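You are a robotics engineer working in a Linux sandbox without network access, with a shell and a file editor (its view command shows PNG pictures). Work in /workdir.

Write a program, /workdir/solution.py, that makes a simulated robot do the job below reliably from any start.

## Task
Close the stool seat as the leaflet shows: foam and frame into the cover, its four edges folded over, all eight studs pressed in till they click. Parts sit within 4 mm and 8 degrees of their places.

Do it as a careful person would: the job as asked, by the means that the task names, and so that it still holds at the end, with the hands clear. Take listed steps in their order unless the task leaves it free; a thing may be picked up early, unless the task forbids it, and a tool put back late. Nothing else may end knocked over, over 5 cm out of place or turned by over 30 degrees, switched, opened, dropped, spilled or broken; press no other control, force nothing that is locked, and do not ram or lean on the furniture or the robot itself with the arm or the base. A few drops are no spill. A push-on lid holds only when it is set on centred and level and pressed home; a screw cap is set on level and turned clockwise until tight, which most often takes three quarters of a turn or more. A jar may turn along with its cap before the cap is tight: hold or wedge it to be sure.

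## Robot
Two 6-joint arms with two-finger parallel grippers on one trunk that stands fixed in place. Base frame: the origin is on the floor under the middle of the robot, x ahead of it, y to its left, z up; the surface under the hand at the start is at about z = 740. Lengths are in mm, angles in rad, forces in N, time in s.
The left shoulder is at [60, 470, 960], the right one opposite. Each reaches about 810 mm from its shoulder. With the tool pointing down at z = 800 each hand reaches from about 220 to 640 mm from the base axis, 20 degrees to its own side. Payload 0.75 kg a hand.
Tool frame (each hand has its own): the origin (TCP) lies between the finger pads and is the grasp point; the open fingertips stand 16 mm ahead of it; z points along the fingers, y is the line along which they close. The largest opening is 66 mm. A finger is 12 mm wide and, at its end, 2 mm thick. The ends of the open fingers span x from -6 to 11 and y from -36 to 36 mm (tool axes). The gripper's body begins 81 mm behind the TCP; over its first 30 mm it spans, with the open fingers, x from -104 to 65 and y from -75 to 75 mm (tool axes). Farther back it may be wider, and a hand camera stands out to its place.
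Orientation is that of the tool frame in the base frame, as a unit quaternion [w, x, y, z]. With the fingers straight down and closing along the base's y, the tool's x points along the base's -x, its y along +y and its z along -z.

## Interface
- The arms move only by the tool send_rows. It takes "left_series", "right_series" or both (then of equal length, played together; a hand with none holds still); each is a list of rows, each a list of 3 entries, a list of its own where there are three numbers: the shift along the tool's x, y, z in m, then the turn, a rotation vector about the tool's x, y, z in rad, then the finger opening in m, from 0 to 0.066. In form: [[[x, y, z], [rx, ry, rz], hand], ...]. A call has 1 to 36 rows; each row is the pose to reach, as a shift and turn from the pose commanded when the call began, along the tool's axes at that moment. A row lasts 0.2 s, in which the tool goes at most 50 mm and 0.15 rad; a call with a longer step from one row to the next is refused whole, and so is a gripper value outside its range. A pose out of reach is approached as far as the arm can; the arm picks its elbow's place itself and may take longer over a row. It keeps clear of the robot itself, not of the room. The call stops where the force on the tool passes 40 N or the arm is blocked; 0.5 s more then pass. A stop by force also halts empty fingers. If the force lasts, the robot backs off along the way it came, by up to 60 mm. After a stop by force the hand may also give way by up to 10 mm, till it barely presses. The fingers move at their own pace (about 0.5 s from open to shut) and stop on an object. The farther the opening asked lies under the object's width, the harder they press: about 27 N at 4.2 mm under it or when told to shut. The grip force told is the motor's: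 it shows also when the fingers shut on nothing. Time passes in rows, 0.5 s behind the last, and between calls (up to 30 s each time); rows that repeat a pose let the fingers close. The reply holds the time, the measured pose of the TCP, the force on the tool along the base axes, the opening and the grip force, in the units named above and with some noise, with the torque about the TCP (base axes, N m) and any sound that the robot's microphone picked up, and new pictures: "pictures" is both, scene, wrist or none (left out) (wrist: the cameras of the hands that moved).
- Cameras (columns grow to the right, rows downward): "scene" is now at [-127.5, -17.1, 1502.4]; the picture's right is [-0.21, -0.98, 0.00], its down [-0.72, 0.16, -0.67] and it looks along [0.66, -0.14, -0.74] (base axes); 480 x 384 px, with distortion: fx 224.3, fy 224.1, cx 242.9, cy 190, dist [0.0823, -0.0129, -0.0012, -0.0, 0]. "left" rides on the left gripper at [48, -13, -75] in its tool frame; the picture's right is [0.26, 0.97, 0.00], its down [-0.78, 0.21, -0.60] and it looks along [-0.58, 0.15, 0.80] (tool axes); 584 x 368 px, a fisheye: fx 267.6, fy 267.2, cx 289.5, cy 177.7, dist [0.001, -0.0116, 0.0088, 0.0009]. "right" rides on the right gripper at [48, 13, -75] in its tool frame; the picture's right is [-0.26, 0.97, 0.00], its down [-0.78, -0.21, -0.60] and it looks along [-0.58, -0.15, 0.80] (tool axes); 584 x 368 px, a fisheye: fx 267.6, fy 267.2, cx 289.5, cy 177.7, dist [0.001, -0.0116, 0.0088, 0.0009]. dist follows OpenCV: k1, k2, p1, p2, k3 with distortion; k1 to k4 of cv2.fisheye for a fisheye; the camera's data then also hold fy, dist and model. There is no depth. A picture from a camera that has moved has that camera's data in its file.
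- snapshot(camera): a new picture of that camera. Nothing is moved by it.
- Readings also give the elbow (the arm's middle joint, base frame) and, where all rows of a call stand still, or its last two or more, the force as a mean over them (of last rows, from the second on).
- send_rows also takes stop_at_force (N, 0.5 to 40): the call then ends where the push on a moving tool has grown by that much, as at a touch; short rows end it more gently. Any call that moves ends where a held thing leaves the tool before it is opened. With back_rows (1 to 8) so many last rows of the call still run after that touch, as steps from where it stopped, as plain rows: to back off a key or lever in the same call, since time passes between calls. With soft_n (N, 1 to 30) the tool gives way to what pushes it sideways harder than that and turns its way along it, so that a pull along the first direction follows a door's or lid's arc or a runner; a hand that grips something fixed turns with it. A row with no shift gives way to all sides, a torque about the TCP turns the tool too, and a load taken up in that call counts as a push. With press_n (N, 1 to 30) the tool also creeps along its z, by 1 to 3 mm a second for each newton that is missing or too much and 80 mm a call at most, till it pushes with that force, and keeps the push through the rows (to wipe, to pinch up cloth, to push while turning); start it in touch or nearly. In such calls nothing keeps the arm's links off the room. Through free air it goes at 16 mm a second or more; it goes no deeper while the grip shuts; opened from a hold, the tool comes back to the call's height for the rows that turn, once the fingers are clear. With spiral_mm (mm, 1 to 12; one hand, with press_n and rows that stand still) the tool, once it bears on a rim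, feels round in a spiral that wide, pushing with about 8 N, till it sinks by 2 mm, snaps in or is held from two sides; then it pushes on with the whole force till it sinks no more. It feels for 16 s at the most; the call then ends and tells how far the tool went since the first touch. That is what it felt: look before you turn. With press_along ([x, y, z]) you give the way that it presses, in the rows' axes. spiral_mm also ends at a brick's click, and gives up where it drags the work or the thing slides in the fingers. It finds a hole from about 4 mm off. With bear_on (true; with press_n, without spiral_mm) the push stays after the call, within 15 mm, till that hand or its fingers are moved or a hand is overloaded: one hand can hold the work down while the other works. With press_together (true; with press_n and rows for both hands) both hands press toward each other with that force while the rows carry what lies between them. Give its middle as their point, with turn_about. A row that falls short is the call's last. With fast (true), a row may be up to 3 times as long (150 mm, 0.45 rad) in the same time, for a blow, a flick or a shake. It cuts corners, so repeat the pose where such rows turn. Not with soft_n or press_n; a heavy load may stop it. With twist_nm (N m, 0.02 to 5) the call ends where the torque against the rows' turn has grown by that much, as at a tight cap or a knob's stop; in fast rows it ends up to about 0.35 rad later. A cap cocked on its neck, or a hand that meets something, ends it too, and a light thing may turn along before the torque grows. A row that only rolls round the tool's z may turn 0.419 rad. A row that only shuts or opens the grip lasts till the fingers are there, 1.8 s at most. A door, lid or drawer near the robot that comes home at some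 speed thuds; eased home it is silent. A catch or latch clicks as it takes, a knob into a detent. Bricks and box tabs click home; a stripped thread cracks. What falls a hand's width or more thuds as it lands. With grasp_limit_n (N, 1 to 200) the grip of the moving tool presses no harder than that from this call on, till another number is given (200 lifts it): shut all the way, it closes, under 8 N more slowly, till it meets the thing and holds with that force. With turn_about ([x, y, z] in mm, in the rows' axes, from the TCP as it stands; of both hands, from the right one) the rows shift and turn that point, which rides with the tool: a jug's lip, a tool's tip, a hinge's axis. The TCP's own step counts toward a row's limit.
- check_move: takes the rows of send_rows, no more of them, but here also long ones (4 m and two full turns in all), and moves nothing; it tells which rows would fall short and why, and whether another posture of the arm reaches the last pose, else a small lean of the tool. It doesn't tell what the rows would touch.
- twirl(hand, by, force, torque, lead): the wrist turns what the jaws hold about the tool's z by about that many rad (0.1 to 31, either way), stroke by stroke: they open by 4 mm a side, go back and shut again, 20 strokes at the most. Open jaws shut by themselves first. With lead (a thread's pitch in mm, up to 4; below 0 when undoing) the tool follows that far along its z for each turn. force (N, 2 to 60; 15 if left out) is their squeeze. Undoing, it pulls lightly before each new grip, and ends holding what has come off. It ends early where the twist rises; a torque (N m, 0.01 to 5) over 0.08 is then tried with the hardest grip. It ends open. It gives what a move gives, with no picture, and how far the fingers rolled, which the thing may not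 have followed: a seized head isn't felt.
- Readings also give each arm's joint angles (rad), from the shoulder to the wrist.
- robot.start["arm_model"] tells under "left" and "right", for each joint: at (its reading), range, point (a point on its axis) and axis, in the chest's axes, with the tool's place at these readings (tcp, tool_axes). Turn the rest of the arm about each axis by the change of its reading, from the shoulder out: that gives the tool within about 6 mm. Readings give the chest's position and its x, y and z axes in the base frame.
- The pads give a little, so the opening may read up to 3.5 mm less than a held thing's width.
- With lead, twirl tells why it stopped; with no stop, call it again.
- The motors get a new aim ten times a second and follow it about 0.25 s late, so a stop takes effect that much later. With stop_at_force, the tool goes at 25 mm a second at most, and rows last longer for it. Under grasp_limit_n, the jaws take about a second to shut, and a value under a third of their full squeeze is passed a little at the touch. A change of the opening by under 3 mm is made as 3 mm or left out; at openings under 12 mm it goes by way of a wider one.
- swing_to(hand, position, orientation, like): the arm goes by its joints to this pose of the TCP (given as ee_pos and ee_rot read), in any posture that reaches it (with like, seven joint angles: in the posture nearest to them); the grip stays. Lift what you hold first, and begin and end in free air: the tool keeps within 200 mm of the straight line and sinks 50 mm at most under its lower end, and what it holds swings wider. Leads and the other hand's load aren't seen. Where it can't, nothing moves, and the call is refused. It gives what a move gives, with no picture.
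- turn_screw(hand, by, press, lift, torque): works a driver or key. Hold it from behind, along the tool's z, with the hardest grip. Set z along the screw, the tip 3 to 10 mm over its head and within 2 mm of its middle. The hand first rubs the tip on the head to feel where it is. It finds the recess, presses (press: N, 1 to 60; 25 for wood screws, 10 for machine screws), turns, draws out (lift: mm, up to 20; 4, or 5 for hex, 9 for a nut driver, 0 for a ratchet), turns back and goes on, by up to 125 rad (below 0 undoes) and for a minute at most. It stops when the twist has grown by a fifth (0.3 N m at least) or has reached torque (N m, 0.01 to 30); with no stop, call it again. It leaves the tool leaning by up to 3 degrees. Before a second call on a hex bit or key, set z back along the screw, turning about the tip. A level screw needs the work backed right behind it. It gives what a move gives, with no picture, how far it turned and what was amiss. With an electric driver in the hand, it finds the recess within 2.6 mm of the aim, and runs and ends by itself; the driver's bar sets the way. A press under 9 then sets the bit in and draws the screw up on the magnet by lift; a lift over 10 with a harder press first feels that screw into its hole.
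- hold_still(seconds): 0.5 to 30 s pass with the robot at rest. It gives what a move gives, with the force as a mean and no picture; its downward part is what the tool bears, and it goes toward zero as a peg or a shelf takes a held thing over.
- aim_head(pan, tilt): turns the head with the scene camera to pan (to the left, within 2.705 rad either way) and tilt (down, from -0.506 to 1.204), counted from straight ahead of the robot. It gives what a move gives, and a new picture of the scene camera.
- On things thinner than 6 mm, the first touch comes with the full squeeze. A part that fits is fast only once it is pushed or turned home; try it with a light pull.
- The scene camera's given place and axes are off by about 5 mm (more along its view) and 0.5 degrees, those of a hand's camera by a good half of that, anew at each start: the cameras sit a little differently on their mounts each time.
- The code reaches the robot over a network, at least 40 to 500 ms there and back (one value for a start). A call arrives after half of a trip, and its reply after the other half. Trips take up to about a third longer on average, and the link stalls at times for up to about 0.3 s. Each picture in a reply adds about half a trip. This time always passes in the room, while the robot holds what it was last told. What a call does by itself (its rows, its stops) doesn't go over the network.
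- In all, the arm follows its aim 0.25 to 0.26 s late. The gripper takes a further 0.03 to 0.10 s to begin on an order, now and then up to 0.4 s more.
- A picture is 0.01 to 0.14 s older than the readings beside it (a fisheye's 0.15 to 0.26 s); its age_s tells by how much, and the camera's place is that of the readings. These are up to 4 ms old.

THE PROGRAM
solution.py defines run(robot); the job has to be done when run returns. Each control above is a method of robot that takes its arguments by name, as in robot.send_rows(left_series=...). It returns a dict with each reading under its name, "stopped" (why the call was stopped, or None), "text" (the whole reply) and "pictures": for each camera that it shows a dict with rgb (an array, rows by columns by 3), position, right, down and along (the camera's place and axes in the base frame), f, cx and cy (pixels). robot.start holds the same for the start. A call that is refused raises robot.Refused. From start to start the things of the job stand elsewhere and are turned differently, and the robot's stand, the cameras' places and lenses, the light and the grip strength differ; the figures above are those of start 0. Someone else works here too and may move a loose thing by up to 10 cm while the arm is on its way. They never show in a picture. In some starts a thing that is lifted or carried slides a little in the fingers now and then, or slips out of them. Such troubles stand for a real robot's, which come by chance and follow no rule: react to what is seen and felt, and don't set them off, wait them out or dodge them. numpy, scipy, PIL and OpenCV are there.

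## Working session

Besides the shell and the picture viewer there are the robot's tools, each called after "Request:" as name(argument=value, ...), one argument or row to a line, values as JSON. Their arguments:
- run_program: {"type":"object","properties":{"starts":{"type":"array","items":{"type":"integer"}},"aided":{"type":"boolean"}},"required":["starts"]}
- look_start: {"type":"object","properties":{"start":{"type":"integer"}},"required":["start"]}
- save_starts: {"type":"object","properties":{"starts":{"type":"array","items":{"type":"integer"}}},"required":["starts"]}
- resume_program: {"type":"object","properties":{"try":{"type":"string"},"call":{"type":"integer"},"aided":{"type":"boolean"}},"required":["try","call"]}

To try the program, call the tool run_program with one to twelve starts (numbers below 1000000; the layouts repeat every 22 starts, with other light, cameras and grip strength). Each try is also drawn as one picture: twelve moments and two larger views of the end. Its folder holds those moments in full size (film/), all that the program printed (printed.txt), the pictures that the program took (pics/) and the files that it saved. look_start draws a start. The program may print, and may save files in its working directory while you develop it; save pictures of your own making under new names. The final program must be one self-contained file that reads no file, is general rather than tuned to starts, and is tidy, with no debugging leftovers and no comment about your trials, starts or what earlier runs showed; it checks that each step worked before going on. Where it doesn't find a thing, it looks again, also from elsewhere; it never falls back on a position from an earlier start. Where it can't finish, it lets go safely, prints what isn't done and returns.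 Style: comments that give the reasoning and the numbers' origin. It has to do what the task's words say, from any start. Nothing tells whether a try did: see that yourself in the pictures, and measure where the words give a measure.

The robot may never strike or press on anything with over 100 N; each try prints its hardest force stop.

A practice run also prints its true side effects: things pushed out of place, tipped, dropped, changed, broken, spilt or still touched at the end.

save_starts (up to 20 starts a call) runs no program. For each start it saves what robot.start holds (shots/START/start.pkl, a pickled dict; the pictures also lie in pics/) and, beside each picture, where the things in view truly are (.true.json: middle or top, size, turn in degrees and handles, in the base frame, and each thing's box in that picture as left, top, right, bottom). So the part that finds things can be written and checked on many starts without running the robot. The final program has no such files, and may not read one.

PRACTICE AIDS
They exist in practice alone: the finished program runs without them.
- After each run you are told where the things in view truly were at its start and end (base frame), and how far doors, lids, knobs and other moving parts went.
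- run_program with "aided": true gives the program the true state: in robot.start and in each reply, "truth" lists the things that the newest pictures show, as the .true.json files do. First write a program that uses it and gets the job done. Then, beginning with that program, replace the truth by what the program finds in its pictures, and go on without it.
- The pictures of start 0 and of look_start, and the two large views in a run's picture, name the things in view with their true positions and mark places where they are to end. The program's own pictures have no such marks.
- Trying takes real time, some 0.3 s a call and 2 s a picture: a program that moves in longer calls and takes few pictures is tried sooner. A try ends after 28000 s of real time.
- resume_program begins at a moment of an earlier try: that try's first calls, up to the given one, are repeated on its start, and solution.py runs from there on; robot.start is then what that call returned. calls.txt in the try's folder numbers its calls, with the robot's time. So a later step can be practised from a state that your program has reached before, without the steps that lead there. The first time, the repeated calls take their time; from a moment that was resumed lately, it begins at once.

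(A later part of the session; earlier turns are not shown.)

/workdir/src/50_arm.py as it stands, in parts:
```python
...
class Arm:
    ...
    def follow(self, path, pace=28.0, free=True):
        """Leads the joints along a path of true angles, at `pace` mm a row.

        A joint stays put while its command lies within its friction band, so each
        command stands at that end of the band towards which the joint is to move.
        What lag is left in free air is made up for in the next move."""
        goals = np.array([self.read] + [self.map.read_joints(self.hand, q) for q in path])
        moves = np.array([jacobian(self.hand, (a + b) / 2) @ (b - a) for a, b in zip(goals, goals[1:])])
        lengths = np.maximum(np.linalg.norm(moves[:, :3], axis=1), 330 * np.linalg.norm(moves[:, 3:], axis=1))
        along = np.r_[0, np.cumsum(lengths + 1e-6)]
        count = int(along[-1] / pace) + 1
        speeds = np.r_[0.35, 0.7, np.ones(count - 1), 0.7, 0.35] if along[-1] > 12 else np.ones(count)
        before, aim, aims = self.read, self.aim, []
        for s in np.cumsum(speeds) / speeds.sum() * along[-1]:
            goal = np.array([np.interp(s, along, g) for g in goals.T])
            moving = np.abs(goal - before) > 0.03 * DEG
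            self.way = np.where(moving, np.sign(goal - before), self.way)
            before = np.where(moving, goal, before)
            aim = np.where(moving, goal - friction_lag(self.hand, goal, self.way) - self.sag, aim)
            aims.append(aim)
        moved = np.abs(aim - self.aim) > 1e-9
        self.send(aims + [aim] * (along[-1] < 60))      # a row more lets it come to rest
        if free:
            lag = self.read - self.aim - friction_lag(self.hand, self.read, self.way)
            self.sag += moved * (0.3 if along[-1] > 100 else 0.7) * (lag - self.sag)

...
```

```bash
cd /workdir; cat src/80_setting.py src/90_job.py
```

```text
# ---------------------------------------------------------------- the studs

STUD_GAP = 36                   # 8 mm to spare on either side of a head
LEANS = range(-35, 51, 5)       # beyond these, the gripper's body or its camera meets the table
# Held at these leans a stud goes in with the camera seeing both its pin and the eyelet.
SETTING_LEANS = 15 * DEG, 58 * DEG
EYELET = hole([0, 0, 0], 7.25, 40)


def setting_lean(held):
    """The lean at which the tool has the stud it holds upright."""
    return np.arctan2(-held.R[0, 2], -held.R[2, 2])


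def settable(held):
    return SETTING_LEANS[0] - 0.01 < setting_lean(held) < SETTING_LEANS[1]


def stud_grips(stud):
    """Costs and tool poses for taking a stud by the sides of its head, cheapest first."""
    axis, grips = stud.R[:, 2], []
    azimuths = np.arange(24) * 15 * DEG if abs(axis[2]) > 0.9 else bearing(axis) + np.array([0, np.pi])
    for azimuth, lean, up in itertools.product(azimuths, LEANS, (1.2, 3.5)):
        tool = pinned(tool_axes(azimuth, lean * DEG), PINCH, stud.p + up * UP)
        held = ~tool * stud
        if settable(held):
            cost = ((setting_lean(held) / DEG - 30) / 20) ** 2
        else:       # it has to be laid down and taken anew, so its head should come off the table
            cost = 8 + max(abs(setting_lean(held)) / DEG - 130, 0) / 4 + abs(lean - 25) / 60
        grips.append((cost + up / 4, tool))
    return sorted(grips, key=lambda grip: grip[0])


class Studder(Upholsterer):
    """Sets the studs into their holes and presses them home."""

    def socket(self, k):
        """The pose of a stud that is in hole k."""
        return self.things["cover"] * Pose(p=HOLES[k] + SUNK * UP)

    # ------------------------------------------------------------ taking a stud

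    def plan_stud(self, stud, arms, obstacles=None):
        """The best cost, arm and tool pose for taking a stud."""
        choice = np.inf, None, None
        for arm in arms:
            if np.linalg.norm(stud.pose.p - shoulder(arm.hand)) > 830:
                continue
            around = obstacles or self.obstacles(arm, (stud, self.other(arm)))
            balls = hand_balls(arm.hand, STUD_GAP)
            own_holes = sum(self.socket(k).p[1] * SIDE[arm.hand] < 0 for k in range(8) if k not in self.filled)
            for cost, tool in stud_grips(stud.pose):
                cost += 0 if own_holes else 4
                if cost >= choice[0]:
                    break
                cost += self.cost(arm, [tool, tool.back(25), tool.back(60)], balls, around, 8, 0)
                if cost < choice[0]:
                    choice = cost, arm, tool
        return choice

    def see_stud(self, arm, stud, within):
        """Takes a stud's pose from a new picture. It may have been moved, or have been a shadow."""
        seen = [s for s in self.note_studs(arm.look(), 240) if s.sure]
        again = min(seen, key=lambda s: np.linalg.norm(s.pose.p - stud.pose.p), default=None)
        if again is None or np.linalg.norm(again.pose.p - stud.pose.p) > within:
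            self.studs = [s for s in self.studs if s is not stud]
            raise Trouble("a stud is not where it was")
        return again

    def study(self, stud):
        """Looks at a stud from near, from one side after another, until its pin has shown."""
        arm, sides = self.arms["left" if stud.pose.p[1] > 0 else "right"], []
        for _ in range(3):
            hiding, seat, options = self.obstacles(arm, (stud,)), self.map.seat(arm.hand), []
            points = stud.pose.p + np.vstack([np.zeros(3), 20 * np.c_[RING, np.zeros(12)]])
            for tool in self.views(arm, stud.pose.p, (150, 200), 500, (10, 50), 20):
                side = unit(tool(seat.p) - stud.pose.p)
                options.append((abs(side[2] - 0.7) + max([side @ s for s in sides], default=0)
                                - 2 * self.in_view(arm, tool, points, hiding).mean(), tool, side))
            tool, side = best(options, "no place to look at a stud from")
            sides.append(side)
            arm.grip(66)
            self.travel(arm, tool)
            stud = self.see_stud(arm, stud, 20)
            if stud.pin >= 8 or stud.pose.tilt > 170 * DEG and len(sides) > 1:
                break
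        return stud

    def take_stud(self):
        if not self.studs:
            self.sweep(1, 14)
        if not self.studs:
            raise Trouble("no loose stud is to be seen")
        # The plain ones first, which clears the way to the others; those that have failed last.
        stud = min(self.studs, key=lambda s: (s.failures, not s.sure, s.pose.tilt > 30 * DEG, s.pose.p[0]))
        stud.failures += 1
        if stud.pin < 8 and not (stud.sure and stud.pose.tilt < 30 * DEG):
            stud = self.study(stud)
        for _ in range(2):
            arm, tool = best([self.plan_stud(stud, self.arms.values())], "no grip takes a stud")
            self.make_way(arm, tool)
            arm.grip(STUD_GAP)
            self.travel(arm, tool.back(60))
            before, stud = stud.pose, self.see_stud(arm, stud, 20)
            if stud.pose.R[:, 2] @ before.R[:, 2] > np.cos(12 * DEG):
                break
        # Seen from the hand that is to take it, its neighbours are known to a millimetre too.
        shift = stud.pose.p - before.p
        balls, around = hand_balls(arm.hand, STUD_GAP), self.obstacles(arm, (stud,))
        if self.cost(arm, [tool + shift], balls, around, 5, -1.5) == np.inf:
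            raise Trouble("a stud is harder to get at than it seemed")
        arm.reach((tool + shift).back(25), 8)
        stud = self.see_stud(arm, stud, 6)
        tool += stud.pose.p - before.p
        arm.go(tool.back(10), pace=5)
        arm.reach(tool, 4)
        if not 16 < arm.grip(0) < 21.5:
            raise Trouble("the fingers missed a stud's head")
        self.studs.remove(stud)
        arm.carry("stud", stud.pose)
        arm.go(tool + 25 * UP, tool.back(30) + 60 * UP, pace=10)
        return arm

    def see_held(self, arm):
        """Finds the stud in the fingers, which let it turn and slide but not move across them.

        Gives the picture, with the stud masked."""
        pic = arm.look(2)
        tool = arm.pose
        middle = Pose(arm.held.R, arm.held.p * [1, 0, 1])
        # The stud's own axes are laid so that its y is the line along which the fingers close.
        lean = setting_lean(arm.held)
        guesses = [Pose(rot_y(np.pi + lean + turn * DEG), middle.p) for turn in (0, 15, -15, 30, -30)]
        fits = []
        for guess in guesses:
            fits.append(fit_stud(pic, tool * guess, [2, 1.5, 2], [2, 8, 0.01], 3))
            if fits[-1].share > 0.85 and fits[-1].count > 20:
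                break
        fit = max(fits, key=lambda fit: fit.score)
        if fit.score > 12:
            arm.held = ~tool * fit.pose
        elif settable(arm.held):
            raise Trouble("the stud does not show in the fingers")
        arm.mask(pic, 4)
        for shape in STUD_HEAD, STUD_PIN:
            uv = np.round(pic.project((tool * arm.held)(shape))).astype(np.int32)
            cv2.fillConvexPoly(pic.free, cv2.convexHull(uv), 0)
            cv2.polylines(pic.free, [cv2.convexHull(uv)], True, 0, 5)
        return pic

    def lay_down(self, arm):
        """Lays a stud on free table, with its head towards the arm, from where it can be taken well."""
        options = []
        around = [self.obstacles(arm, (self.other(arm), *skip)) for skip in ((), ("table",))]
        balls, lean_held = hand_balls(arm.hand, STUD_GAP), setting_lean(arm.held) / DEG
        # The lean that leaves it most nearly on its side.
        lean = min(LEANS, key=lambda lean: abs(abs(wrap(lean_held - lean, 360)) - 85) + abs(lean) / 10)
        for place in grid(range(280, 521, 40), -SIDE[arm.hand] * np.arange(230, 500, 40), [TABLE + 12.5]):
            room = around[1].gaps(np.r_[place, 0][None])[0]
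            for azimuth in np.arange(12) * 30 * DEG if room > 40 else ():
                tool = pinned(tool_axes(azimuth, lean * DEG), arm.held.p, place)
                axis = (tool * arm.held).R[:, 2]
                again = pinned(tool_axes(bearing(axis), LEANS[0] * DEG), PINCH, place - UP)
                options.append((self.cost(arm, [tool, tool + 70 * UP, again, again.back(60)], balls, around[0], 8, 0)
                                + 40 / room, tool))
        tool, = best(options, "no place to lay a stud down")
        self.travel(arm, tool + 50 * UP)
        arm.reach(tool + 12 * UP, 8)
        arm.go(tool, pace=3, free=False)
        self.studs.append(Stud(arm.pose * arm.held, False))
        arm.grip(STUD_GAP)
        arm.go(tool.back(25) + 10 * UP, tool.back(50) + 40 * UP, pace=8)
        self.study(self.studs[-1])

    # ------------------------------------------------------------ setting it

    def plan_setting(self, arm):
        """A free hole, first of those that the other arm reaches worst, and the tool's azimuth there."""
        obstacles, balls, options = self.obstacles(arm, (self.other(arm),)), hand_balls(arm.hand, STUD_GAP), []
        for k, turn in itertools.product(set(range(8)) - self.filled, range(-90, 91, 10)):
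            place = self.socket(k).p
            azimuth = bearing(place - shoulder(arm.hand)) + turn * DEG
            tool = pinned(self.upright(arm, azimuth), arm.held.p, place + 2 * UP)
            options.append((self.cost(arm, [tool, tool + 60 * UP], balls, obstacles, 8, -1)
                            + abs(turn) / 100 + place[1] * SIDE[arm.hand] / 30 - place[0] / 100, k, azimuth))
        return best(options, "no free hole is within the %s arm's reach" % arm.hand)

    def upright(self, arm, azimuth):
        """The tool's axes with which the stud it holds is upright."""
        R = tool_axes(azimuth, setting_lean(arm.held))
        return rot(np.cross(R @ arm.held.R[:, 2], UP)) @ R

    def see_eyelet(self, pic, k, span):
        """Where the pin has to go: the frame's hole, as far as the eyelet over it allows."""
        whole = self.sight(pic, "cover", span)
        ring = self.things["cover"] * Pose(p=HOLES[k] + (SEAT_TOP + 0.2) * UP)
        fit = Fit(pic, grey_for(pic, "cover"), EYELET, ring, (8, 5, 3, 2, 2), [2, 2, 0.5], 0.01)
        if fit.count < 16 or fit.share < 0.7:
            raise Trouble("the eyelet does not show" if whole else "the cover is not where it was")
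        offset = ring.R @ ((self.frame_seat(HOLES[k]) - HOLES[k]) * [1, 1, 0])
        return fit.pose.p + offset * min(1, 2 / (np.linalg.norm(offset) + 1e-9))

    def set_stud(self):
        arm = self.holder("stud") or self.take_stud()
        self.see_held(arm)
        if not settable(arm.held):
            return self.lay_down(arm)
        k, azimuth = self.plan_setting(arm)

        def over(height):
            """The tool's pose with the pin's tip that high over the eyelet."""
            return pinned(self.upright(arm, azimuth), arm.held(PIN_TIP), eyelet + height * UP)

        eyelet = self.socket(k)((SEAT_TOP - SUNK) * UP)
        self.make_way(arm, over(35))
        self.travel(arm, over(35))
        eyelet = self.see_eyelet(self.see_held(arm), k, 30)
        for _ in range(4):
            arm.reach(over(6), 6, within=0.6, point=arm.held(PIN_TIP), lever=20)
            eyelet = self.see_eyelet(self.see_held(arm), k, 8)
            if np.linalg.norm((over(0).p - arm.pose.p)[:2]) < 1:
                break
        arm.go(over(-12), pace=2, free=False)
        arm.grip(STUD_GAP)
        self.filled.add(k)
        arm.go(arm.pose.back(12) + 4 * UP, arm.pose.back(25) + 20 * UP, pace=6, free=False)
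        self.see_seated(arm, k)

    def see_seated(self, arm, k):
        """Checks that hole k has its stud, and gives the middle of that one's top."""
        pic = arm.look()
        self.sight(pic, "cover")
        fit = fit_stud(pic, self.socket(k), [2, 2, 1.5], [3, 3, 0.01], pin=False)
        off = (~self.socket(k))(fit.pose.p)
        if fit.score < 18 or np.linalg.norm(off[:2]) > 4.5 or off[2] > 4:
            self.filled.discard(k)
            self.note_studs(pic)
            raise Trouble("a stud is not in its hole")
        return fit.pose(7 * UP)

    # ------------------------------------------------------------ pressing

    def plan_press(self, k):
        """The arm that presses stud k with its axes, and how the other one holds the frame meanwhile.

        The foam gives under a press before the stud does. Held beside the stud, the
        frame stays up; once the long rails are fast, the cover holds it."""
        cover, top = self.things["cover"], self.socket(k)(7 * UP)
        presser = self.arms["left" if top[1] > cover.p[1] else "right"]
        holder, sx, sy = self.other(presser), *np.sign(HOLES[k][:2])
        obstacles, balls = self.obstacles(presser, ("studs", holder)), hand_balls(presser.hand, 0)
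        if k < 4:
            ways = [tool_axes(cover.yaw + (sx > 0) * np.pi + turn * DEG, lean * DEG)
                    for lean in (35, 42, 49) for turn in (0, 15, -15, 30, -30)]
        else:
            ways = [tool_axes(bearing(top - shoulder(presser.hand)), lean * DEG) for lean in range(0, 41, 10)]
        R, = best([(self.cost(presser, [pinned(R, TIP, top + z * UP) for z in (-3, 35)], balls, obstacles, 5, 0)
                    + 0.2 * i, R) for i, R in enumerate(ways)], "a stud is out of reach")
        if k >= 4:
            return presser, R, None
        obstacles, balls = self.obstacles(holder, ("cover", "studs", presser)), hand_balls(holder.hand, 66)
        hooks = [pinned(tool_axes((sx < 0) * np.pi, lean * DEG) @ rot_z(np.pi), TIP, [55 * sx, 99 * sy, 55])
                 for lean in (30, 36, 42)]
        hook, = best([(self.cost(holder, [cover * hook + z * UP for z in (-5, 45)], balls, obstacles, 5) + 0.5 * i, hook)
                      for i, hook in enumerate(hooks)], "the frame's rail is out of reach")
        return presser, R, hook

    def clamp(self, arm, hook):
        """Shuts the fingers on a rail of the frame, from the window and from outside."""
        arm.grip(66)
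        self.travel(arm, self.things["cover"] * hook + 45 * UP)
        self.confirm(arm, "cover")
        tool = self.things["cover"] * hook
        arm.reach(tool + 22 * UP, 6)
        # Coming from below, the joints' friction bears the frame up instead of weighing on it.
        arm.go(tool + -5 * UP, pace=3)
        arm.go(tool, pace=2)
        arm.nudge(1.5 * UP)
        if not 46 < arm.grip(0) < 58:
            raise Trouble("the fingers missed the frame's rail")

    def snaps(self):
        return sum(arm.snaps for arm in self.arms.values())

    def press_stud(self, k):
        presser, R, hook = self.plan_press(k)
        holder, before = self.other(presser), self.snaps()
        if hook:
            self.park(presser)
            self.clamp(holder, hook)
        else:
            self.make_way(presser, self.socket(k))
        presser.grip(0)
        self.travel(presser, pinned(R, TIP, self.socket(k)(42 * UP)))
        tool = pinned(R, TIP, self.see_seated(presser, k))
        presser.reach(tool + 20 * UP, 8)
        presser.go(tool + 10 * UP, pace=4)
        presser.go(tool + -3 * UP, pace=4, free=False)
        for _ in range(8):      # they snap at 14 to 19 N
            if self.snaps() > before or presser.force[2] > 24:
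                break
            presser.push(-4 * UP)
        presser.go(tool + 22 * UP, tool.back(30) + 40 * UP, pace=8, free=False)
        if hook:
            self.park(presser)
            holder.grip(66)
            holder.go(holder.pose + 45 * UP, pace=8, free=False)
        if self.snaps() == before:
            raise Trouble("a stud has not clicked")
        self.clicked.add(k)


# ---------------------------------------------------------------- the job

class Job(Studder):
    def attempt(self, what, step, *arguments, tries=4):
        """Does a step; after a trouble it gets clear, looks round and tries again."""
        for left in reversed(range(tries)):
            try:
                return step(*arguments)
            except (Trouble, self.robot.Refused) as trouble:
                print("%s: %s" % (what, trouble))
                if not left:
                    raise Trouble(what) from trouble
                self.recover()

    def get_clear(self):
        """Lets go of all but a load, and takes both hands up and aside."""
        for arm in sorted(self.arms.values(), key=lambda arm: arm.width):
            for step in (self.draw_back, self.park):
                try:
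                    step(arm)
                except (Trouble, self.robot.Refused) as trouble:
                    print("getting clear: %s" % trouble)

    def draw_back(self, arm):
        if not arm.holds and arm.gap == 0 and arm.width > 8:
            arm.grip(min(arm.width + 16, 66))
        if arm.pose.p[2] < TABLE + 130:
            arm.go(arm.pose + 60 * UP, pace=8, free=False)
        arm.resync()

    def recover(self):
        self.get_clear()
        held = [arm.holds for arm in self.arms.values()]
        try:
            self.locate(*(name for name in PARTS if name in self.things and name not in held))
        except Trouble as trouble:
            print("looking round: %s" % trouble)

    def set_studs(self):
        while len(self.filled) < len(HOLES):
            self.attempt("setting a stud", self.set_stud, tries=8)

    def press_studs(self):
        self.attempt("drawing the seat nearer", self.draw_cover, NEAR)
        for k in range(len(HOLES)):
            self.attempt("pressing a stud", self.press_stud, k)

    def run(self):
        self.attempt("looking round", self.survey)
        for name in "foam", "frame":
            self.attempt("putting the %s in" % name, self.put_in, name, tries=6)
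        for k in 1, 3, 0, 2:        # the long edges first, as on the leaflet
            self.attempt("folding an edge", self.fold, k)
        self.set_studs()
        self.press_studs()
        self.park()


def run(robot):
    job = Job(robot)
    try:
        job.run()
    except Trouble as trouble:
        job.get_clear()
        print("Not done: %s, and all after it." % trouble)
```

```bash
cd /workdir; cat dev/runner.py dev/pl.py dev/ed.py dev/exp.py dev/lib.py solution.py
```

```text
# dev wrapper: logs all calls, keeps checkpoints; experiments live in /workdir/dev/exp.py
import sys,os,time,traceback,types,functools; sys.path.insert(0,'/workdir/dev')
import lib
from lib import *
TR=[]   # trace lines
class Rec:
    def __init__(s,robot): s.r=robot; s.start=robot.start; s.Refused=robot.Refused; s.log=[]; s.n=0; s.stack=[]; s.truth={}; s.studs=[]; s.cell=None; s.note(robot.start)
    def note(s,r):
        T=[t for t in (r.get('truth') or []) if isinstance(t,dict) and 'name' in t]
        for t in T: s.truth[t['name']]=t
        if T: s.studs=[t for t in T if t['name']=='seat stud']
    def __getattr__(s,name):
        f=getattr(s.r,name)
        def call(**k):
            r=f(**k); s.n+=1; s.note(r)
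            s.log.append(dict(n=s.n,call=name,args=k,reply=r,tag='/'.join(s.stack),aims={h:a.aim.copy() for h,a in s.cell.arms.items()} if s.cell else None))
            if r.get('heard') or r.get('stopped'): trace(s,'!! heard',r.get('heard'),'stopped',r.get('stopped'),'/'.join(s.stack))
            return r
        return call
def trace(r,*a):
    TR.append('%4d '%r.n+'  '*len(r.stack)+' '.join(('%.2f'%x if isinstance(x,(float,np.floating)) else str(x)) for x in a))
def checkpoint(cell,name):
    r=cell.robot; cell.robot=None
    for a in cell.arms.values(): a.robot=None
    pickle.dump((cell,r.n),open(f'ck_{name}.pkl','wb')); cell.robot=r
    for a in cell.arms.values(): a.robot=r
    trace(r,'checkpoint',name)
def restore(path,robot):
    cell,n=pickle.load(open(path,'rb')); cell.robot=robot
    if robot is not None: robot.n=n; robot.cell=cell
    for a in cell.arms.values(): a.robot=robot
    return cell
def P(p): return '(%.1f %.1f %.1f y%.1f t%.1f)'%(*p.p,p.yaw/DEG,p.tilt/DEG)
LONG={'cover':'sewn seat cover','foam':'cored foam cushion','frame':'webbed stool frame'}
def T(r,name):
    t=r.truth.get(LONG.get(name,name)); return '' if not t else 'T(%g %g %g y%g t%g)'%(*t['centre'],t['yaw'],t['tilt'])
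def TS(r,p,d=40): return ' '.join('T(%g %g %g t%g)'%(*t['centre'],t['tilt']) for t in r.studs if np.linalg.norm(np.array(t['centre'][:2])-p[:2])<d)
def F(f): return 'None' if not f else 'n%d/%d s%.2f %s'%(f.count,len(f.seen),f.share,P(f.pose))
def short(x):
    if isinstance(x,Arm): return x.hand
    if isinstance(x,Pose): return P(x)
    if isinstance(x,Stud): return 'stud'+P(x.pose)+' sure=%s pin=%d'%(x.sure,x.pin)
    if isinstance(x,(str,int,float,np.integer)): return str(x)
    if isinstance(x,np.ndarray) and x.size<4: return str(x)
    if isinstance(x,Picture): return 'pic:'+x.name
    if isinstance(x,(tuple,list)) and len(x)<4: return '['+', '.join(short(y) for y in x)+']'
    return '.'
def hook(cls,name,after=None,enter=True,ck=None):
    f=getattr(cls,name)
    @functools.wraps(f)
    def g(self,*a,**k):
        r=self.robot
        if not isinstance(r,Rec): return f(self,*a,**k)
        if ck: checkpoint(self,'%04d'%r.n)
        if enter: trace(r,name,*map(short,a))
        r.stack.append(name)
        try: out=f(self,*a,**k)
        except Trouble as e:
            r.stack.pop(); trace(r,'TROUBLE in',name,e) if not getattr(e,'told',0) else 0; e.told=1; raise
        except BaseException: r.stack.pop(); raise
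        r.stack.pop()
        if after and after(self,r,out,*a): trace(r,name,'->',after(self,r,out,*a))
        return out
    setattr(cls,name,g)
def hooks():
    for n in 'put_in fold set_stud press_stud survey'.split(): hook(Job,n,ck=True)
    for n in 'draw_cover clamp take_part watch sweep calibrate seek study take_stud lay_down recover'.split(): hook(Job,n)
    hook(Job,'locate',lambda c,r,o,*a:' '.join(n+P(c.things[n])+T(r,n) for n in a),False)
    hook(Job,'sight',lambda c,r,o,pic,n,*a:n+' '+F(o)+T(r,n)+'',False)
    hook(Job,'fit',lambda c,r,o,pic,n,*a:n+' held '+pic.name+' '+F(o)+str(o.x[6:] if o else '') if c.holder(n) else None,False)
    hook(Job,'see_load',lambda c,r,o,arm,*a:F(o)+T(r,arm.holds)+' rel'+P(~c.things['cover']*c.pose(arm.holds))+' F%s'%arm.force,False)
    hook(Job,'see_room',lambda c,r,o,*a:'wall %.0f '%c.wall+' '.join(n+P(p) for n,p in c.things.items() if 'block' in n or 'leaf' in n),False)
    hook(Job,'note_studs',lambda c,r,o,*a:'%d known; '%len(c.studs)+' '.join('%s(%.0f %.0f %.0f t%.0f p%d)'%('' if s.sure else '?',*s.pose.p,s.pose.tilt/DEG,s.pin) for s in o),False)
    hook(Job,'see_stud',lambda c,r,o,*a:short(o)+TS(r,o.pose.p,18),False)
    hook(Job,'see_held',lambda c,r,o,arm:'held%s lean %.1f world%s tip%s'%(arm.held.p,setting_lean(arm.held)/DEG,P(arm.pose*arm.held),(arm.pose*arm.held)(PIN_TIP))+TS(r,arm.pose.p,25),False)
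    hook(Job,'see_eyelet',lambda c,r,o,*a:str(o),False)
    hook(Job,'see_seated',lambda c,r,o,*a:str(o)+TS(r,o,18),False)
    hook(Job,'inspect',lambda c,r,o,*a:str(c.folded)+' seat'+P(c.frame_seat)+T(r,'frame')+T(r,'foam')+str([(n[:5],t['now']) for n,t in r.truth.items() if 'edge' in n]),False)
    hook(Job,'plan_setting',lambda c,r,o,*a:short(o),False)
    hook(Arm,'grip',lambda a,r,o,g:'%s %s %.1f at %s F%s'%(a.hand,g,o,a.pose(TIP),a.force),False)
    hook(Arm,'push',lambda a,r,o,g:'%s at %s F%s'%(a.hand,a.pose(TIP),a.force),False)
def run(robot):
    r=Rec(robot); ns=dict(globals()); t=time.time(); hooks()
    try:
        exec(compile(open('/workdir/dev/exp.py').read(),'exp.py','exec'),ns); ns['experiment'](r)
    except Trouble as e: print("GAVE UP",e)
    except Exception: traceback.print_exc(limit=-4,file=sys.stdout)
    pickle.dump(r.log,open('log.pkl','wb')); open('trace.txt','w').write('\n'.join(TR)+'\n')
    print('calls',r.n,'pics',sum(len(e['reply'].get('pictures') or {}) for e in r.log),'real %.0f s'%(time.time()-t),'cpu %.0f'%time.process_time())
import sys; sys.path.insert(0,'/workdir/dev')
from runner import *
def log(run): return pickle.load(open(glob.glob(f'/workdir/runs/{run}*/log.pkl')[0],'rb'))
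def ck(run,n):
    fs=[f for f in sorted(glob.glob(f'/workdir/runs/{run}*/ck_[0-9]*.pkl')) if int(f[-8:-4])<=n]
    return restore(fs[-1],None)
def pics(L,c):
    if isinstance(L,str): L=log(L)
    out={}
    for e in L:
        for h,d in (e['reply'].get('pictures') or {}).items():
            p=Picture(h,d)
            if h!='scene':
                if h+'_finger_gap' not in e['reply']: continue
                p.q=read_joints(e['reply'],h); p.gap=e['reply'][h+'_finger_gap']
            p.n=e['n']; p.truth=e['reply'].get('truth'); p.tag=e.get('tag'); p.reply=e['reply']
            if c is not None:
                c.map.correct(p)
                if h!='scene': c.arms[h].mask(p,4)
            out[p.n]=p
    return out
def at(c,L,n):
    "sets the arms' readings to those of call n"
    for a in c.arms.values():
        R=[e['reply'] for e in L if e['n']<=n and a.hand+'_ee_pos' in e['reply']]
        if R: a.take(R[-1])
def sheet(run,ns,out='/workdir/view/a.png',cols=3,k=1):
    ps=pics(run,None); ims=[]
    for n in ns:
        im=zoom(ps[n].rgb,k); cv2.putText(im,str(n),(3,14),0,.5,(255,255,0)); ims.append(im)
    save(out,tile(ims,cols))
def draw(pic,fit,k=2):
    im=zoom(pic.rgb,k); uv=pic.pixels(fit.points)
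    dots(im,uv[fit.good],k,(0,255,0)); dots(im,uv[fit.seen&~fit.good],k,(255,0,0)); return im
if __name__=='__main__':
    sheet(sys.argv[1],[int(n) for n in sys.argv[4:]],cols=int(sys.argv[2]),k=float(sys.argv[3]))
def ed(f,*pairs):
    import glob
    p=glob.glob('/workdir/src/%s*'%f)[0]; s=open(p).read()
    for a,b in zip(pairs[::2],pairs[1::2]):
        assert s.count(a)==1,(f,s.count(a),a[:80]); s=s.replace(a,b)
    open(p,'w').write(s)
def edf(f,name,new):
    "replaces a whole def"
    import glob,re
    p=glob.glob('/workdir/src/%s*'%f)[0]; L=open(p).read().split('\n')
    i=[k for k,l in enumerate(L) if re.match(r'\s*def %s\('%name,l)]; assert len(i)==1,(name,i); i=i[0]
    ind=len(L[i])-len(L[i].lstrip()); j=i+1
    while j<len(L) and (not L[j].strip() or len(L[j])-len(L[j].lstrip())>ind): j+=1
    while not L[j-1].strip(): j-=1
    if not new.strip(): 
        while j<len(L) and not L[j].strip() and j<len(L)-2: j+=1
        L[i:j]=[]
    else: L[i:j]=new.strip('\n').split('\n')
    open(p,'w').write('\n'.join(L))
def experiment(robot):
    c=restore('/workdir/runs/041_start3/ck_0056.pkl',robot)
    for name in 'foam','frame': c.attempt(name,c.put_in,name,tries=2)
    for k in 1,3,0,2: c.attempt('fold',c.fold,k,tries=2)
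    checkpoint(c,'%04d'%robot.n)
# dev helper: loads the program's parts into one namespace
import glob,pickle,json,sys
for _f in sorted(glob.glob('/workdir/src/*.py')): exec(compile(open(_f).read(),_f,'exec'))
np.set_printoptions(precision=2,suppress=True,linewidth=170)
def save(n,im): cv2.imwrite(n,np.ascontiguousarray(np.clip(im,0,255).astype(np.uint8)[...,::-1]))
def zoom(im,k): return cv2.resize(np.clip(im,0,255).astype(np.uint8),None,fx=k,fy=k,interpolation=cv2.INTER_CUBIC)
def tile(ims,cols):
    h=max(i.shape[0] for i in ims);w=max(i.shape[1] for i in ims)
    W=np.zeros((h*((len(ims)+cols-1)//cols),w*min(cols,len(ims)),3),np.uint8)
    for k,i in enumerate(ims): W[h*(k//cols):h*(k//cols)+i.shape[0],w*(k%cols):w*(k%cols)+i.shape[1]]=np.clip(i,0,255)
    return W
def dots(im,uv,k,col,r=1):
    for u in np.reshape(uv,(-1,2)):
        if np.abs(u).max()<5000: cv2.circle(im,tuple(int(round(v)) for v in ((u+.5)*k-.5)*16),r*16,col,-1,cv2.LINE_AA,4)
def scatter(x,y,col=None,size=(520,400),title=''):
    x,y=np.asarray(x,float),np.asarray(y,float); im=np.full((size[1],size[0],3),255,np.uint8)
    lo=np.array([x.min(),y.min()]); hi=np.array([x.max(),y.max()])+1e-9
    P=lambda a,b:(int(45+(a-lo[0])/(hi[0]-lo[0])*(size[0]-60)),int(size[1]-25-(b-lo[1])/(hi[1]-lo[1])*(size[1]-45)))
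    for t in np.linspace(0,1,5):
        a,b=lo+t*(hi-lo); cv2.line(im,P(a,lo[1]),P(a,hi[1]),(220,)*3); cv2.line(im,P(lo[0],b),P(hi[0],b),(220,)*3)
        cv2.putText(im,'%.3g'%a,(P(a,0)[0]-15,size[1]-8),0,.4,(0,0,0)); cv2.putText(im,'%.3g'%b,(0,P(0,b)[1]),0,.4,(0,0,0))
    col=np.zeros(len(x)) if col is None else np.asarray(col,float); col=(col-col.min())/(np.ptp(col)+1e-9)
    for a,b,k in zip(x,y,col): cv2.circle(im,P(a,b),2,(int(255*k),0,int(255*(1-k))),-1)
    cv2.putText(im,title,(60,14),0,.5,(0,0,0)); return im
import sys; sys.path.insert(0,'/workdir/dev')
from runner import run
```

```bash
cd /workdir; sed -i 's/\[aim\] \* (along\[-1\] < 60))/[aim] * int(along[-1] < 60))/' src/50_arm.py; grep -n "int(along" src/50_arm.py; ls runs | tail -8; cat runs/041_start3/calls.txt | head -5; ls runs/041_start3
```

```text
109:        count = int(along[-1] / pace) + 1
120:        self.send(aims + [aim] * int(along[-1] < 60))      # a row more lets it come to rest
039_start9
040_start3
041_start3
042_start3
043_start3
044_start3
045_start3
046_start3
1 1.3 s aim_head
2 4.1 s send_rows
3 4.9 s swing_to
4 7.8 s send_rows
5 8.6 s swing_to
calls.txt
ck_0000.pkl
ck_0056.pkl
ck_0094.pkl
ck_0129.pkl
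ck_0163.pkl
film
film.png
log.pkl
pics
printed.txt
solution.py
trace.txt
```

Request:
resume_program(
  try="041_start3",
  call=56,
  aided=true,
)

```text
start 3: the program ran to its end; ended at 547 s after 198 calls; force stops 0; side effects: none; picture: runs/047_start3/film.png
truly, at the start (base frame, mm): sewn seat cover middle [394.0, -57.0, 764.0], turned -101.0 degrees; cored foam cushion middle [360.0, 262.0, 760.0], turned -4.0 degrees; webbed stool frame middle [344.0, -415.0, 750.0], turned -2.0 degrees; seat stud middle [689.0, 220.0, 754.0], turned -39.0 degrees; seat stud middle [613.0, 215.0, 754.0], turned -160.0 degrees; seat stud middle [614.0, 292.0, 754.0], turned -133.0 degrees; seat stud middle [554.0, 158.0, 754.0], turned -42.0 degrees; seat stud middle [692.0, -342.0, 754.0], turned 0.0 degrees; seat stud middle [621.0, -356.0, 754.0], turned -108.0 degrees; seat stud middle [606.0, -290.0, 754.0], turned -31.0 degrees; right cover edge middle [365.0, -215.0, 790.0], turned to 132.0 degrees (shut 0.0, open 140.0); notched rail middle [418.0, 785.0, 764.0], turned -90.0 degrees; front cover edge middle [251.0, -30.0, 790.0], turned to 132.0 degrees (shut 0.0, open 140.0); back cover edge middle [537.0, -84.0, 790.0], turned to 132.0 degrees (shut 0.0, open 140.0); long cleat middle [353.0, 872.0, 746.0], turned -90.0 degrees; stud block middle [546.0, -360.0, 752.0], turned -90.0 degrees
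truly, at the end (base frame, mm): sewn seat cover middle [392.0, -10.0, 764.0], turned -103.0 degrees; cored foam cushion middle [390.0, -12.0, 764.0], turned -103.0 degrees; webbed stool frame middle [391.0, -9.0, 794.0], turned 77.0 degrees; seat stud middle [689.0, 220.0, 754.0], turned -39.0 degrees; seat stud middle [613.0, 215.0, 754.0], turned -160.0 degrees; seat stud middle [614.0, 292.0, 754.0], turned -133.0 degrees; seat stud middle [554.0, 158.0, 754.0], turned -42.0 degrees; seat stud middle [580.0, -8.0, 754.0], turned -102.0 degrees; seat stud middle [692.0, -342.0, 754.0], turned 0.0 degrees; seat stud middle [621.0, -356.0, 754.0], turned -108.0 degrees; seat stud middle [606.0, -290.0, 754.0], turned -31.0 degrees; right cover edge middle [363.0, -135.0, 803.0], turned to -0.0 degrees (shut 0.0, open 140.0); back cover edge middle [502.0, -35.0, 803.0], turned to -0.0 degrees (shut 0.0, open 140.0); front cover edge middle [250.0, 22.0, 790.0], turned to 132.8 degrees (shut 0.0, open 140.0); left cover edge middle [420.0, 115.0, 803.0], turned to -0.0 degrees (shut 0.0, open 140.0); stud block middle [546.0, 300.0, 752.0], turned -90.0 degrees
truly, parts that move: right cover edge turns from 0 (shut) to 140 (open) degrees: 132 at the start, -0 to 132.8 on the way, -0 at the end; front cover edge turns from 0 (shut) to 140 (open) degrees: 132 at the start, 132 to 132.8 on the way, 132.8 at the end; back cover edge turns from 0 (shut) to 140 (open) degrees: 132 at the start, -0 to 132.5 on the way, -0 at the end; left cover edge turns from 0 (shut) to 140 (open) degrees: 132 at the start, -0 to 132.6 on the way, -0 at the end
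calls 254 pics 41 real 360 s cpu 14
```

```bash
cd /workdir; cat runs/047_start3/printed.txt; cut -c1-230 runs/047_start3/trace.txt
```

```text
calls 254 pics 41 real 360 s cpu 14
  56 checkpoint 0056
  56 put_in foam
  56   take_part foam
  57     locate -> foam(364.9 261.4 739.9 y175.7 t0.0)T(360 262 760 y-4 t0) cover(395.6 -57.9 740.1 y79.2 t0.0)T(394 -57 764 y-101 t0)
  57     draw_cover [403.   0. 740.]
  58       grip -> right 66 66.0 at [ 655.31 -283.37  849.58] F[-0.8 -0.2  2.9]
  60       sight -> cover NoneT(394 -57 764 y-101 t0)
  61       sight -> cover n209/232 s0.90 (395.7 -57.8 740.0 y79.3 t0.0)T(394 -57 764 y-101 t0)
  71       locate -> cover(401.3 -58.7 740.0 y79.1 t0.0)T(400 -58 764 y-101 t0)
  73     grip -> left 48 47.9 at [323.98 439.05 996.24] F[ 3.5  0.6 -0.4]
  75     sight -> foam n118/234 s0.99 (364.9 261.7 740.3 y175.6 t0.6)T(360 262 760 y-4 t0)
  78     sight -> foam n89/234 s1.00 (364.8 262.1 740.3 y175.6 t0.5)T(360 262 760 y-4 t0)
  81     grip -> left 0 26.2 at [365.75 270.15 760.71] F[-1.3 -1.3  5.7]
  84   watch right foam
  84     grip -> right 66 66.0 at [ 326.75 -439.98  995.85] F[10.1  1.5  2.1]
  86     sight -> cover n78/139 s0.96 (400.5 -60.6 738.6 y79.2 t0.3)T(400 -58 764 y-101 t0)
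  86   see_load -> n53/60 s0.88 (398.9 -57.3 832.8 y79.3 t1.4)T(397 -57 855 y-101 t1) rel(2.6 2.4 94.3 y0.0 t1.4) F[-1.6  3.1  2.5]
  89     sight -> cover n108/176 s0.92 (400.5 -61.2 737.8 y79.3 t0.4)T(400 -58 764 y-101 t0)
  89   see_load -> n56/65 s0.86 (402.0 -61.6 818.7 y79.2 t0.4)T(400 -61 842 y-101 t1) rel(-0.7 -1.3 80.8 y-0.1 t0.4) F[ 0.5  0.7 -7.3]
  96     sight -> cover n142/208 s0.96 (400.7 -61.0 738.1 y79.3 t0.4)T(400 -58 764 y-101 t0)
  96   see_load -> n48/65 s0.74 (399.3 -61.3 796.3 y79.5 t0.6)T(398 -60 819 y-100 t1) rel(-0.8 1.3 58.1 y0.2 t0.5) F[  5.  -10.2  -5.4]
  98     sight -> cover n143/208 s0.97 (400.4 -60.6 738.3 y79.2 t0.3)T(400 -58 764 y-101 t0)
  98   see_load -> n50/66 s0.76 (400.7 -61.2 794.6 y78.9 t0.5)T(400 -60 818 y-101 t1) rel(-0.8 -0.3 56.4 y-0.3 t0.3) F[  6.8 -13.1  -4. ]
 100     sight -> cover n153/219 s0.95 (400.4 -60.9 738.0 y79.2 t0.2)T(400 -58 764 y-101 t0)
 100   see_load -> n55/63 s0.87 (399.6 -60.8 739.9 y79.0 t0.8)T(398 -60 764 y-101 t0) rel(-0.1 0.9 1.9 y-0.2 t0.9) F[-6.6 14.6  4.7]
 102   grip -> left 48 47.9 at [408.46 -64.72 764.6 ] F[-1.5  3.5  3.2]
 104 checkpoint 0104
 104 put_in frame
 104   take_part frame
 105     locate -> frame(346.5 -415.0 739.9 y177.7 t0.0)T(344 -415 750 y-2 t0) cover(401.0 -58.6 740.1 y79.1 t0.0)T(400 -58 764 y-101 t0)
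 105     grip -> right 66 66.0 at [ 327.23 -441.97  995.21] F[8.1 1.4 1.8]
 107     sight -> frame n150/334 s0.99 (346.3 -415.3 740.0 y178.0 t0.3)T(344 -415 750 y-2 t0)
 110     sight -> frame n119/334 s1.00 (347.0 -415.2 739.7 y177.9 t0.3)T(344 -415 750 y-2 t0)
 115     grip -> right 0 49.5 at [ 349.5  -318.95  746.27] F[-5.  -1.7  3.6]
 118   watch left frame
 119     grip -> left 66 66.0 at [324.69 442.14 995.8 ] F[ 3.1  0.5 -2.2]
 121     sight -> cover n100/175 s0.94 (402.9 -56.5 739.8 y79.1 t0.3)T(400 -58 764 y-101 t0)
 121     fit -> frame held left n235/292 s0.95 (399.5 -58.0 834.7 y-100.7 t1.5)[-0.04]
 121   see_load -> n235/292 s0.95 (399.5 -58.0 834.7 y-100.7 t1.5)T(397 -58 844 y79 t2) rel(-1.7 2.8 94.9 y-179.8 t1.7) F[ -8.2 -12.7  -5. ]
 126     sight -> cover n132/222 s0.96 (403.0 -56.9 739.6 y79.0 t0.5)T(400 -58 764 y-101 t0)
 126     fit -> frame held left n236/293 s0.95 (403.5 -59.7 818.2 y-100.7 t0.6)[-0.03]
 126   see_load -> n236/293 s0.95 (403.5 -59.7 818.2 y-100.7 t0.6)T(401 -59 828 y79 t1) rel(-2.0 -1.3 78.6 y-179.7 t0.8) F[ -0.3   1.4 -11.3]
 129     sight -> cover n150/233 s0.96 (403.4 -56.7 739.7 y79.1 t0.5)T(400 -58 764 y-101 t0)
 129     fit -> frame held left n235/290 s0.96 (402.4 -56.7 795.4 y-101.0 t0.6)[-0.09]
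 129   see_load -> n235/290 s0.96 (402.4 -56.7 795.4 y-101.0 t0.6)T(399 -57 805 y79 t0) rel(0.2 0.8 55.7 y179.9 t0.5) F[-0.8 -1.7 -2.1]
 131     sight -> cover n147/225 s0.97 (404.1 -56.3 739.4 y79.1 t0.6)T(400 -58 764 y-101 t0)
 131     fit -> frame held left n232/289 s0.96 (404.7 -55.6 785.0 y-100.8 t1.0)[-0.07]
 131   see_load -> n232/289 s0.96 (404.7 -55.6 785.0 y-100.8 t1.0)T(401 -56 795 y79 t0) rel(1.1 -0.7 45.6 y-179.9 t0.5) F[-0.6  0.4  4.1]
 133   grip -> right 60 60.2 at [310.45 -41.3  790.04] F[ 1.1 -1.2  2.4]
 135 checkpoint 0135
 135 fold 1
 135   draw_cover [403.   0. 740.]
 136     grip -> right 66 66.0 at [ 327.03 -441.89  999.73] F[8.  1.2 2.8]
 138     sight -> cover n101/374 s0.84 (400.2 -57.7 740.0 y79.3 t0.3)T(399 -58 764 y-101 t0)
 145     locate -> cover(407.1 -27.6 740.4 y78.6 t0.0)T(405 -27 764 y-101 t0)
 145     grip -> right 66 66.0 at [418.92  45.31 851.51] F[-0.5 -0.9 -6.2]
 147     sight -> cover n160/374 s0.90 (407.0 -26.7 740.5 y78.6 t0.4)T(405 -27 764 y-101 t0)
 157     locate -> cover(406.8 -27.5 740.2 y78.5 t0.0)T(405 -27 764 y-101 t0)
 157     grip -> right 66 66.0 at [347.9  -15.37 853.52] F[-1.4  0.7 -5.3]
 159     sight -> cover n158/374 s0.92 (406.8 -26.4 740.5 y78.6 t0.3)T(405 -27 764 y-101 t0)
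 169     locate -> cover(406.8 -27.5 740.2 y78.5 t0.0)T(405 -27 764 y-101 t0)
 169     grip -> right 66 66.0 at [348.65 -15.67 852.71] F[-1.  -0.8 -5.5]
 171     sight -> cover n163/374 s0.95 (406.6 -26.4 740.3 y78.7 t0.3)T(405 -27 764 y-101 t0)
 176     locate -> cover(406.6 -27.5 740.3 y78.5 t0.0)T(405 -27 764 y-101 t0)
 176     grip -> right 66 66.0 at [347.79 -14.43 854.09] F[ 3.9  3.7 -5.2]
 178     sight -> cover n134/374 s0.77 (406.5 -26.9 740.4 y78.7 t0.0)T(405 -27 764 y-101 t0)
 188     locate -> cover(406.7 -27.6 740.3 y78.5 t0.0)T(405 -27 764 y-101 t0)
 188     grip -> right 66 66.0 at [348.15 -15.87 851.61] F[-0.9  0.1 -5.9]
 190     sight -> cover n217/374 s0.83 (406.2 -28.5 740.8 y78.4 t0.7)T(405 -27 764 y-101 t0)
 190     sight -> cover n218/383 s0.73 (406.0 -28.4 741.0 y78.4 t0.7)T(405 -27 764 y-101 t0)
 190   inspect -> {1} seat(1.0 -0.3 44.0 y-0.0 t0.0)T(405 -26 794 y79 t0)T(403 -28 764 y-101 t0)[('back ', 132.4), ('right', 132.4), ('left ', 132.4), ('front', 132.4)]
 190 checkpoint 0190
 190 fold 3
 190   draw_cover [364.   0. 740.]
 190     grip -> right 66 66.0 at [ 313.18  -67.78 1022.91] F[ 9.6 12.4  3.6]
 192     sight -> cover n153/383 s0.70 (405.8 -27.7 740.2 y78.9 t0.1)T(405 -27 764 y-101 t0)
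 197     locate -> cover(396.0 -26.3 740.4 y77.9 t0.0)T(394 -25 764 y-102 t0)
 197     grip -> right 66 66.0 at [327.52 -12.08 853.34] F[ 0.   0.3 -6.7]
 199     sight -> cover n95/383 s0.66 (396.4 -22.9 736.9 y77.8 t0.4)T(394 -25 764 y-102 t0)
 209     locate -> cover(398.7 -12.2 740.4 y77.2 t0.0)T(397 -11 764 y-103 t0)
 209     grip -> right 66 66.0 at [411.52  58.86 847.93] F[-0.5 -1.  -5.4]
 211     sight -> cover n150/383 s0.71 (396.8 -12.0 740.4 y77.8 t0.3)T(397 -11 764 y-103 t0)
 216     locate -> cover(393.2 -11.2 740.4 y77.1 t0.0)T(392 -10 764 y-103 t0)
 216     grip -> right 66 66.0 at [323.95   1.67 852.46] F[-0.1 -0.4 -6.8]
 218     sight -> cover n218/383 s0.72 (391.1 -12.9 739.8 y77.1 t0.3)T(392 -10 764 y-103 t0)
 218     sight -> cover n221/374 s0.86 (391.2 -13.0 739.7 y77.1 t0.3)T(392 -10 764 y-103 t0)
 218   inspect -> set() seat(1.4 0.7 44.0 y0.0 t0.0)T(391 -9 794 y77 t0)T(390 -12 764 y-103 t0)[('back ', 132.5), ('right', 132.6), ('left ', 132.6), ('front', 132.5)]
 219   grip -> right 0 0.0 at [ 300.18  -94.97 1012.53] F[4.8 8.8 2.2]
 224   !! heard thud stopped None fold
 226     grip -> right 66 65.6 at [ 472.98 -105.01  851.59] F[ 3.7  2.  -5.6]
 228     sight -> cover n241/383 s0.86 (391.7 -13.3 740.2 y77.1 t0.4)T(392 -10 764 y-103 t0)
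 228   inspect -> {3} seat(1.7 1.2 44.0 y0.0 t0.0)T(391 -9 794 y77 t0)T(390 -12 764 y-103 t0)[('back ', -0.0), ('right', 132.7), ('left ', 132.6), ('front', 132.6)]
 228 checkpoint 0228
 228 fold 0
 228   draw_cover [364.   0. 740.]
 229     grip -> left 66 66.0 at [327.78 440.75 994.21] F[ 9.1 -1.   4. ]
 231     sight -> cover n256/383 s0.94 (392.5 -11.3 740.8 y77.1 t0.4)T(392 -10 764 y-103 t0)
 231   inspect -> {3} seat(1.0 0.7 44.0 y0.0 t0.0)T(391 -9 794 y77 t0)T(390 -12 764 y-103 t0)[('back ', -0.0), ('right', 132.7), ('left ', 132.6), ('front', 132.6)]
 232   grip -> left 0 0.0 at [ 299.99   39.71 1011.16] F[-3.3  7.  -1.8]
 237   !! heard thud stopped None fold
 239     grip -> left 66 65.6 at [416.42 102.81 851.05] F[ 0.   0.9 -5.6]
 241     sight -> cover n254/391 s0.91 (393.6 -11.2 741.1 y77.0 t0.6)T(392 -10 764 y-103 t0)
 241   inspect -> {0, 3} seat(1.2 1.2 44.0 y-0.0 t0.0)T(391 -9 794 y77 t0)T(390 -12 764 y-103 t0)[('back ', -0.0), ('right', 132.8), ('left ', -0.0), ('front', 132.7)]
 241 checkpoint 0241
 241 fold 2
 241   draw_cover [364.   0. 740.]
 242     grip -> right 66 65.6 at [ 326.13 -440.18  993.74] F[8.4 0.5 1.8]
 244     sight -> cover n232/391 s0.82 (393.8 -12.5 740.9 y77.2 t0.3)T(392 -10 764 y-103 t0)
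 244   inspect -> {0, 3} seat(1.0 0.9 44.0 y0.0 t0.0)T(391 -9 794 y77 t0)T(390 -12 764 y-103 t0)[('back ', -0.0), ('right', 132.8), ('left ', -0.0), ('front', 132.7)]
 245   grip -> right 0 0.0 at [ 326.06  -81.04 1022.82] F[-1.3 -3.1  0.2]
 250   !! heard thud stopped None fold
 252     grip -> right 66 65.6 at [ 367.15 -126.55  849.5 ] F[-0.9  0.  -6.2]
 254     sight -> cover n262/399 s0.91 (392.9 -12.1 740.7 y77.1 t0.3)T(392 -10 764 y-103 t0)
 254   inspect -> {0, 2, 3} seat(0.7 1.0 44.0 y0.1 t0.0)T(391 -9 794 y77 t0)T(390 -12 764 y-103 t0)[('back ', -0.0), ('right', -0.0), ('left ', -0.0), ('front', 132.8)]
 254 checkpoint 0254
```

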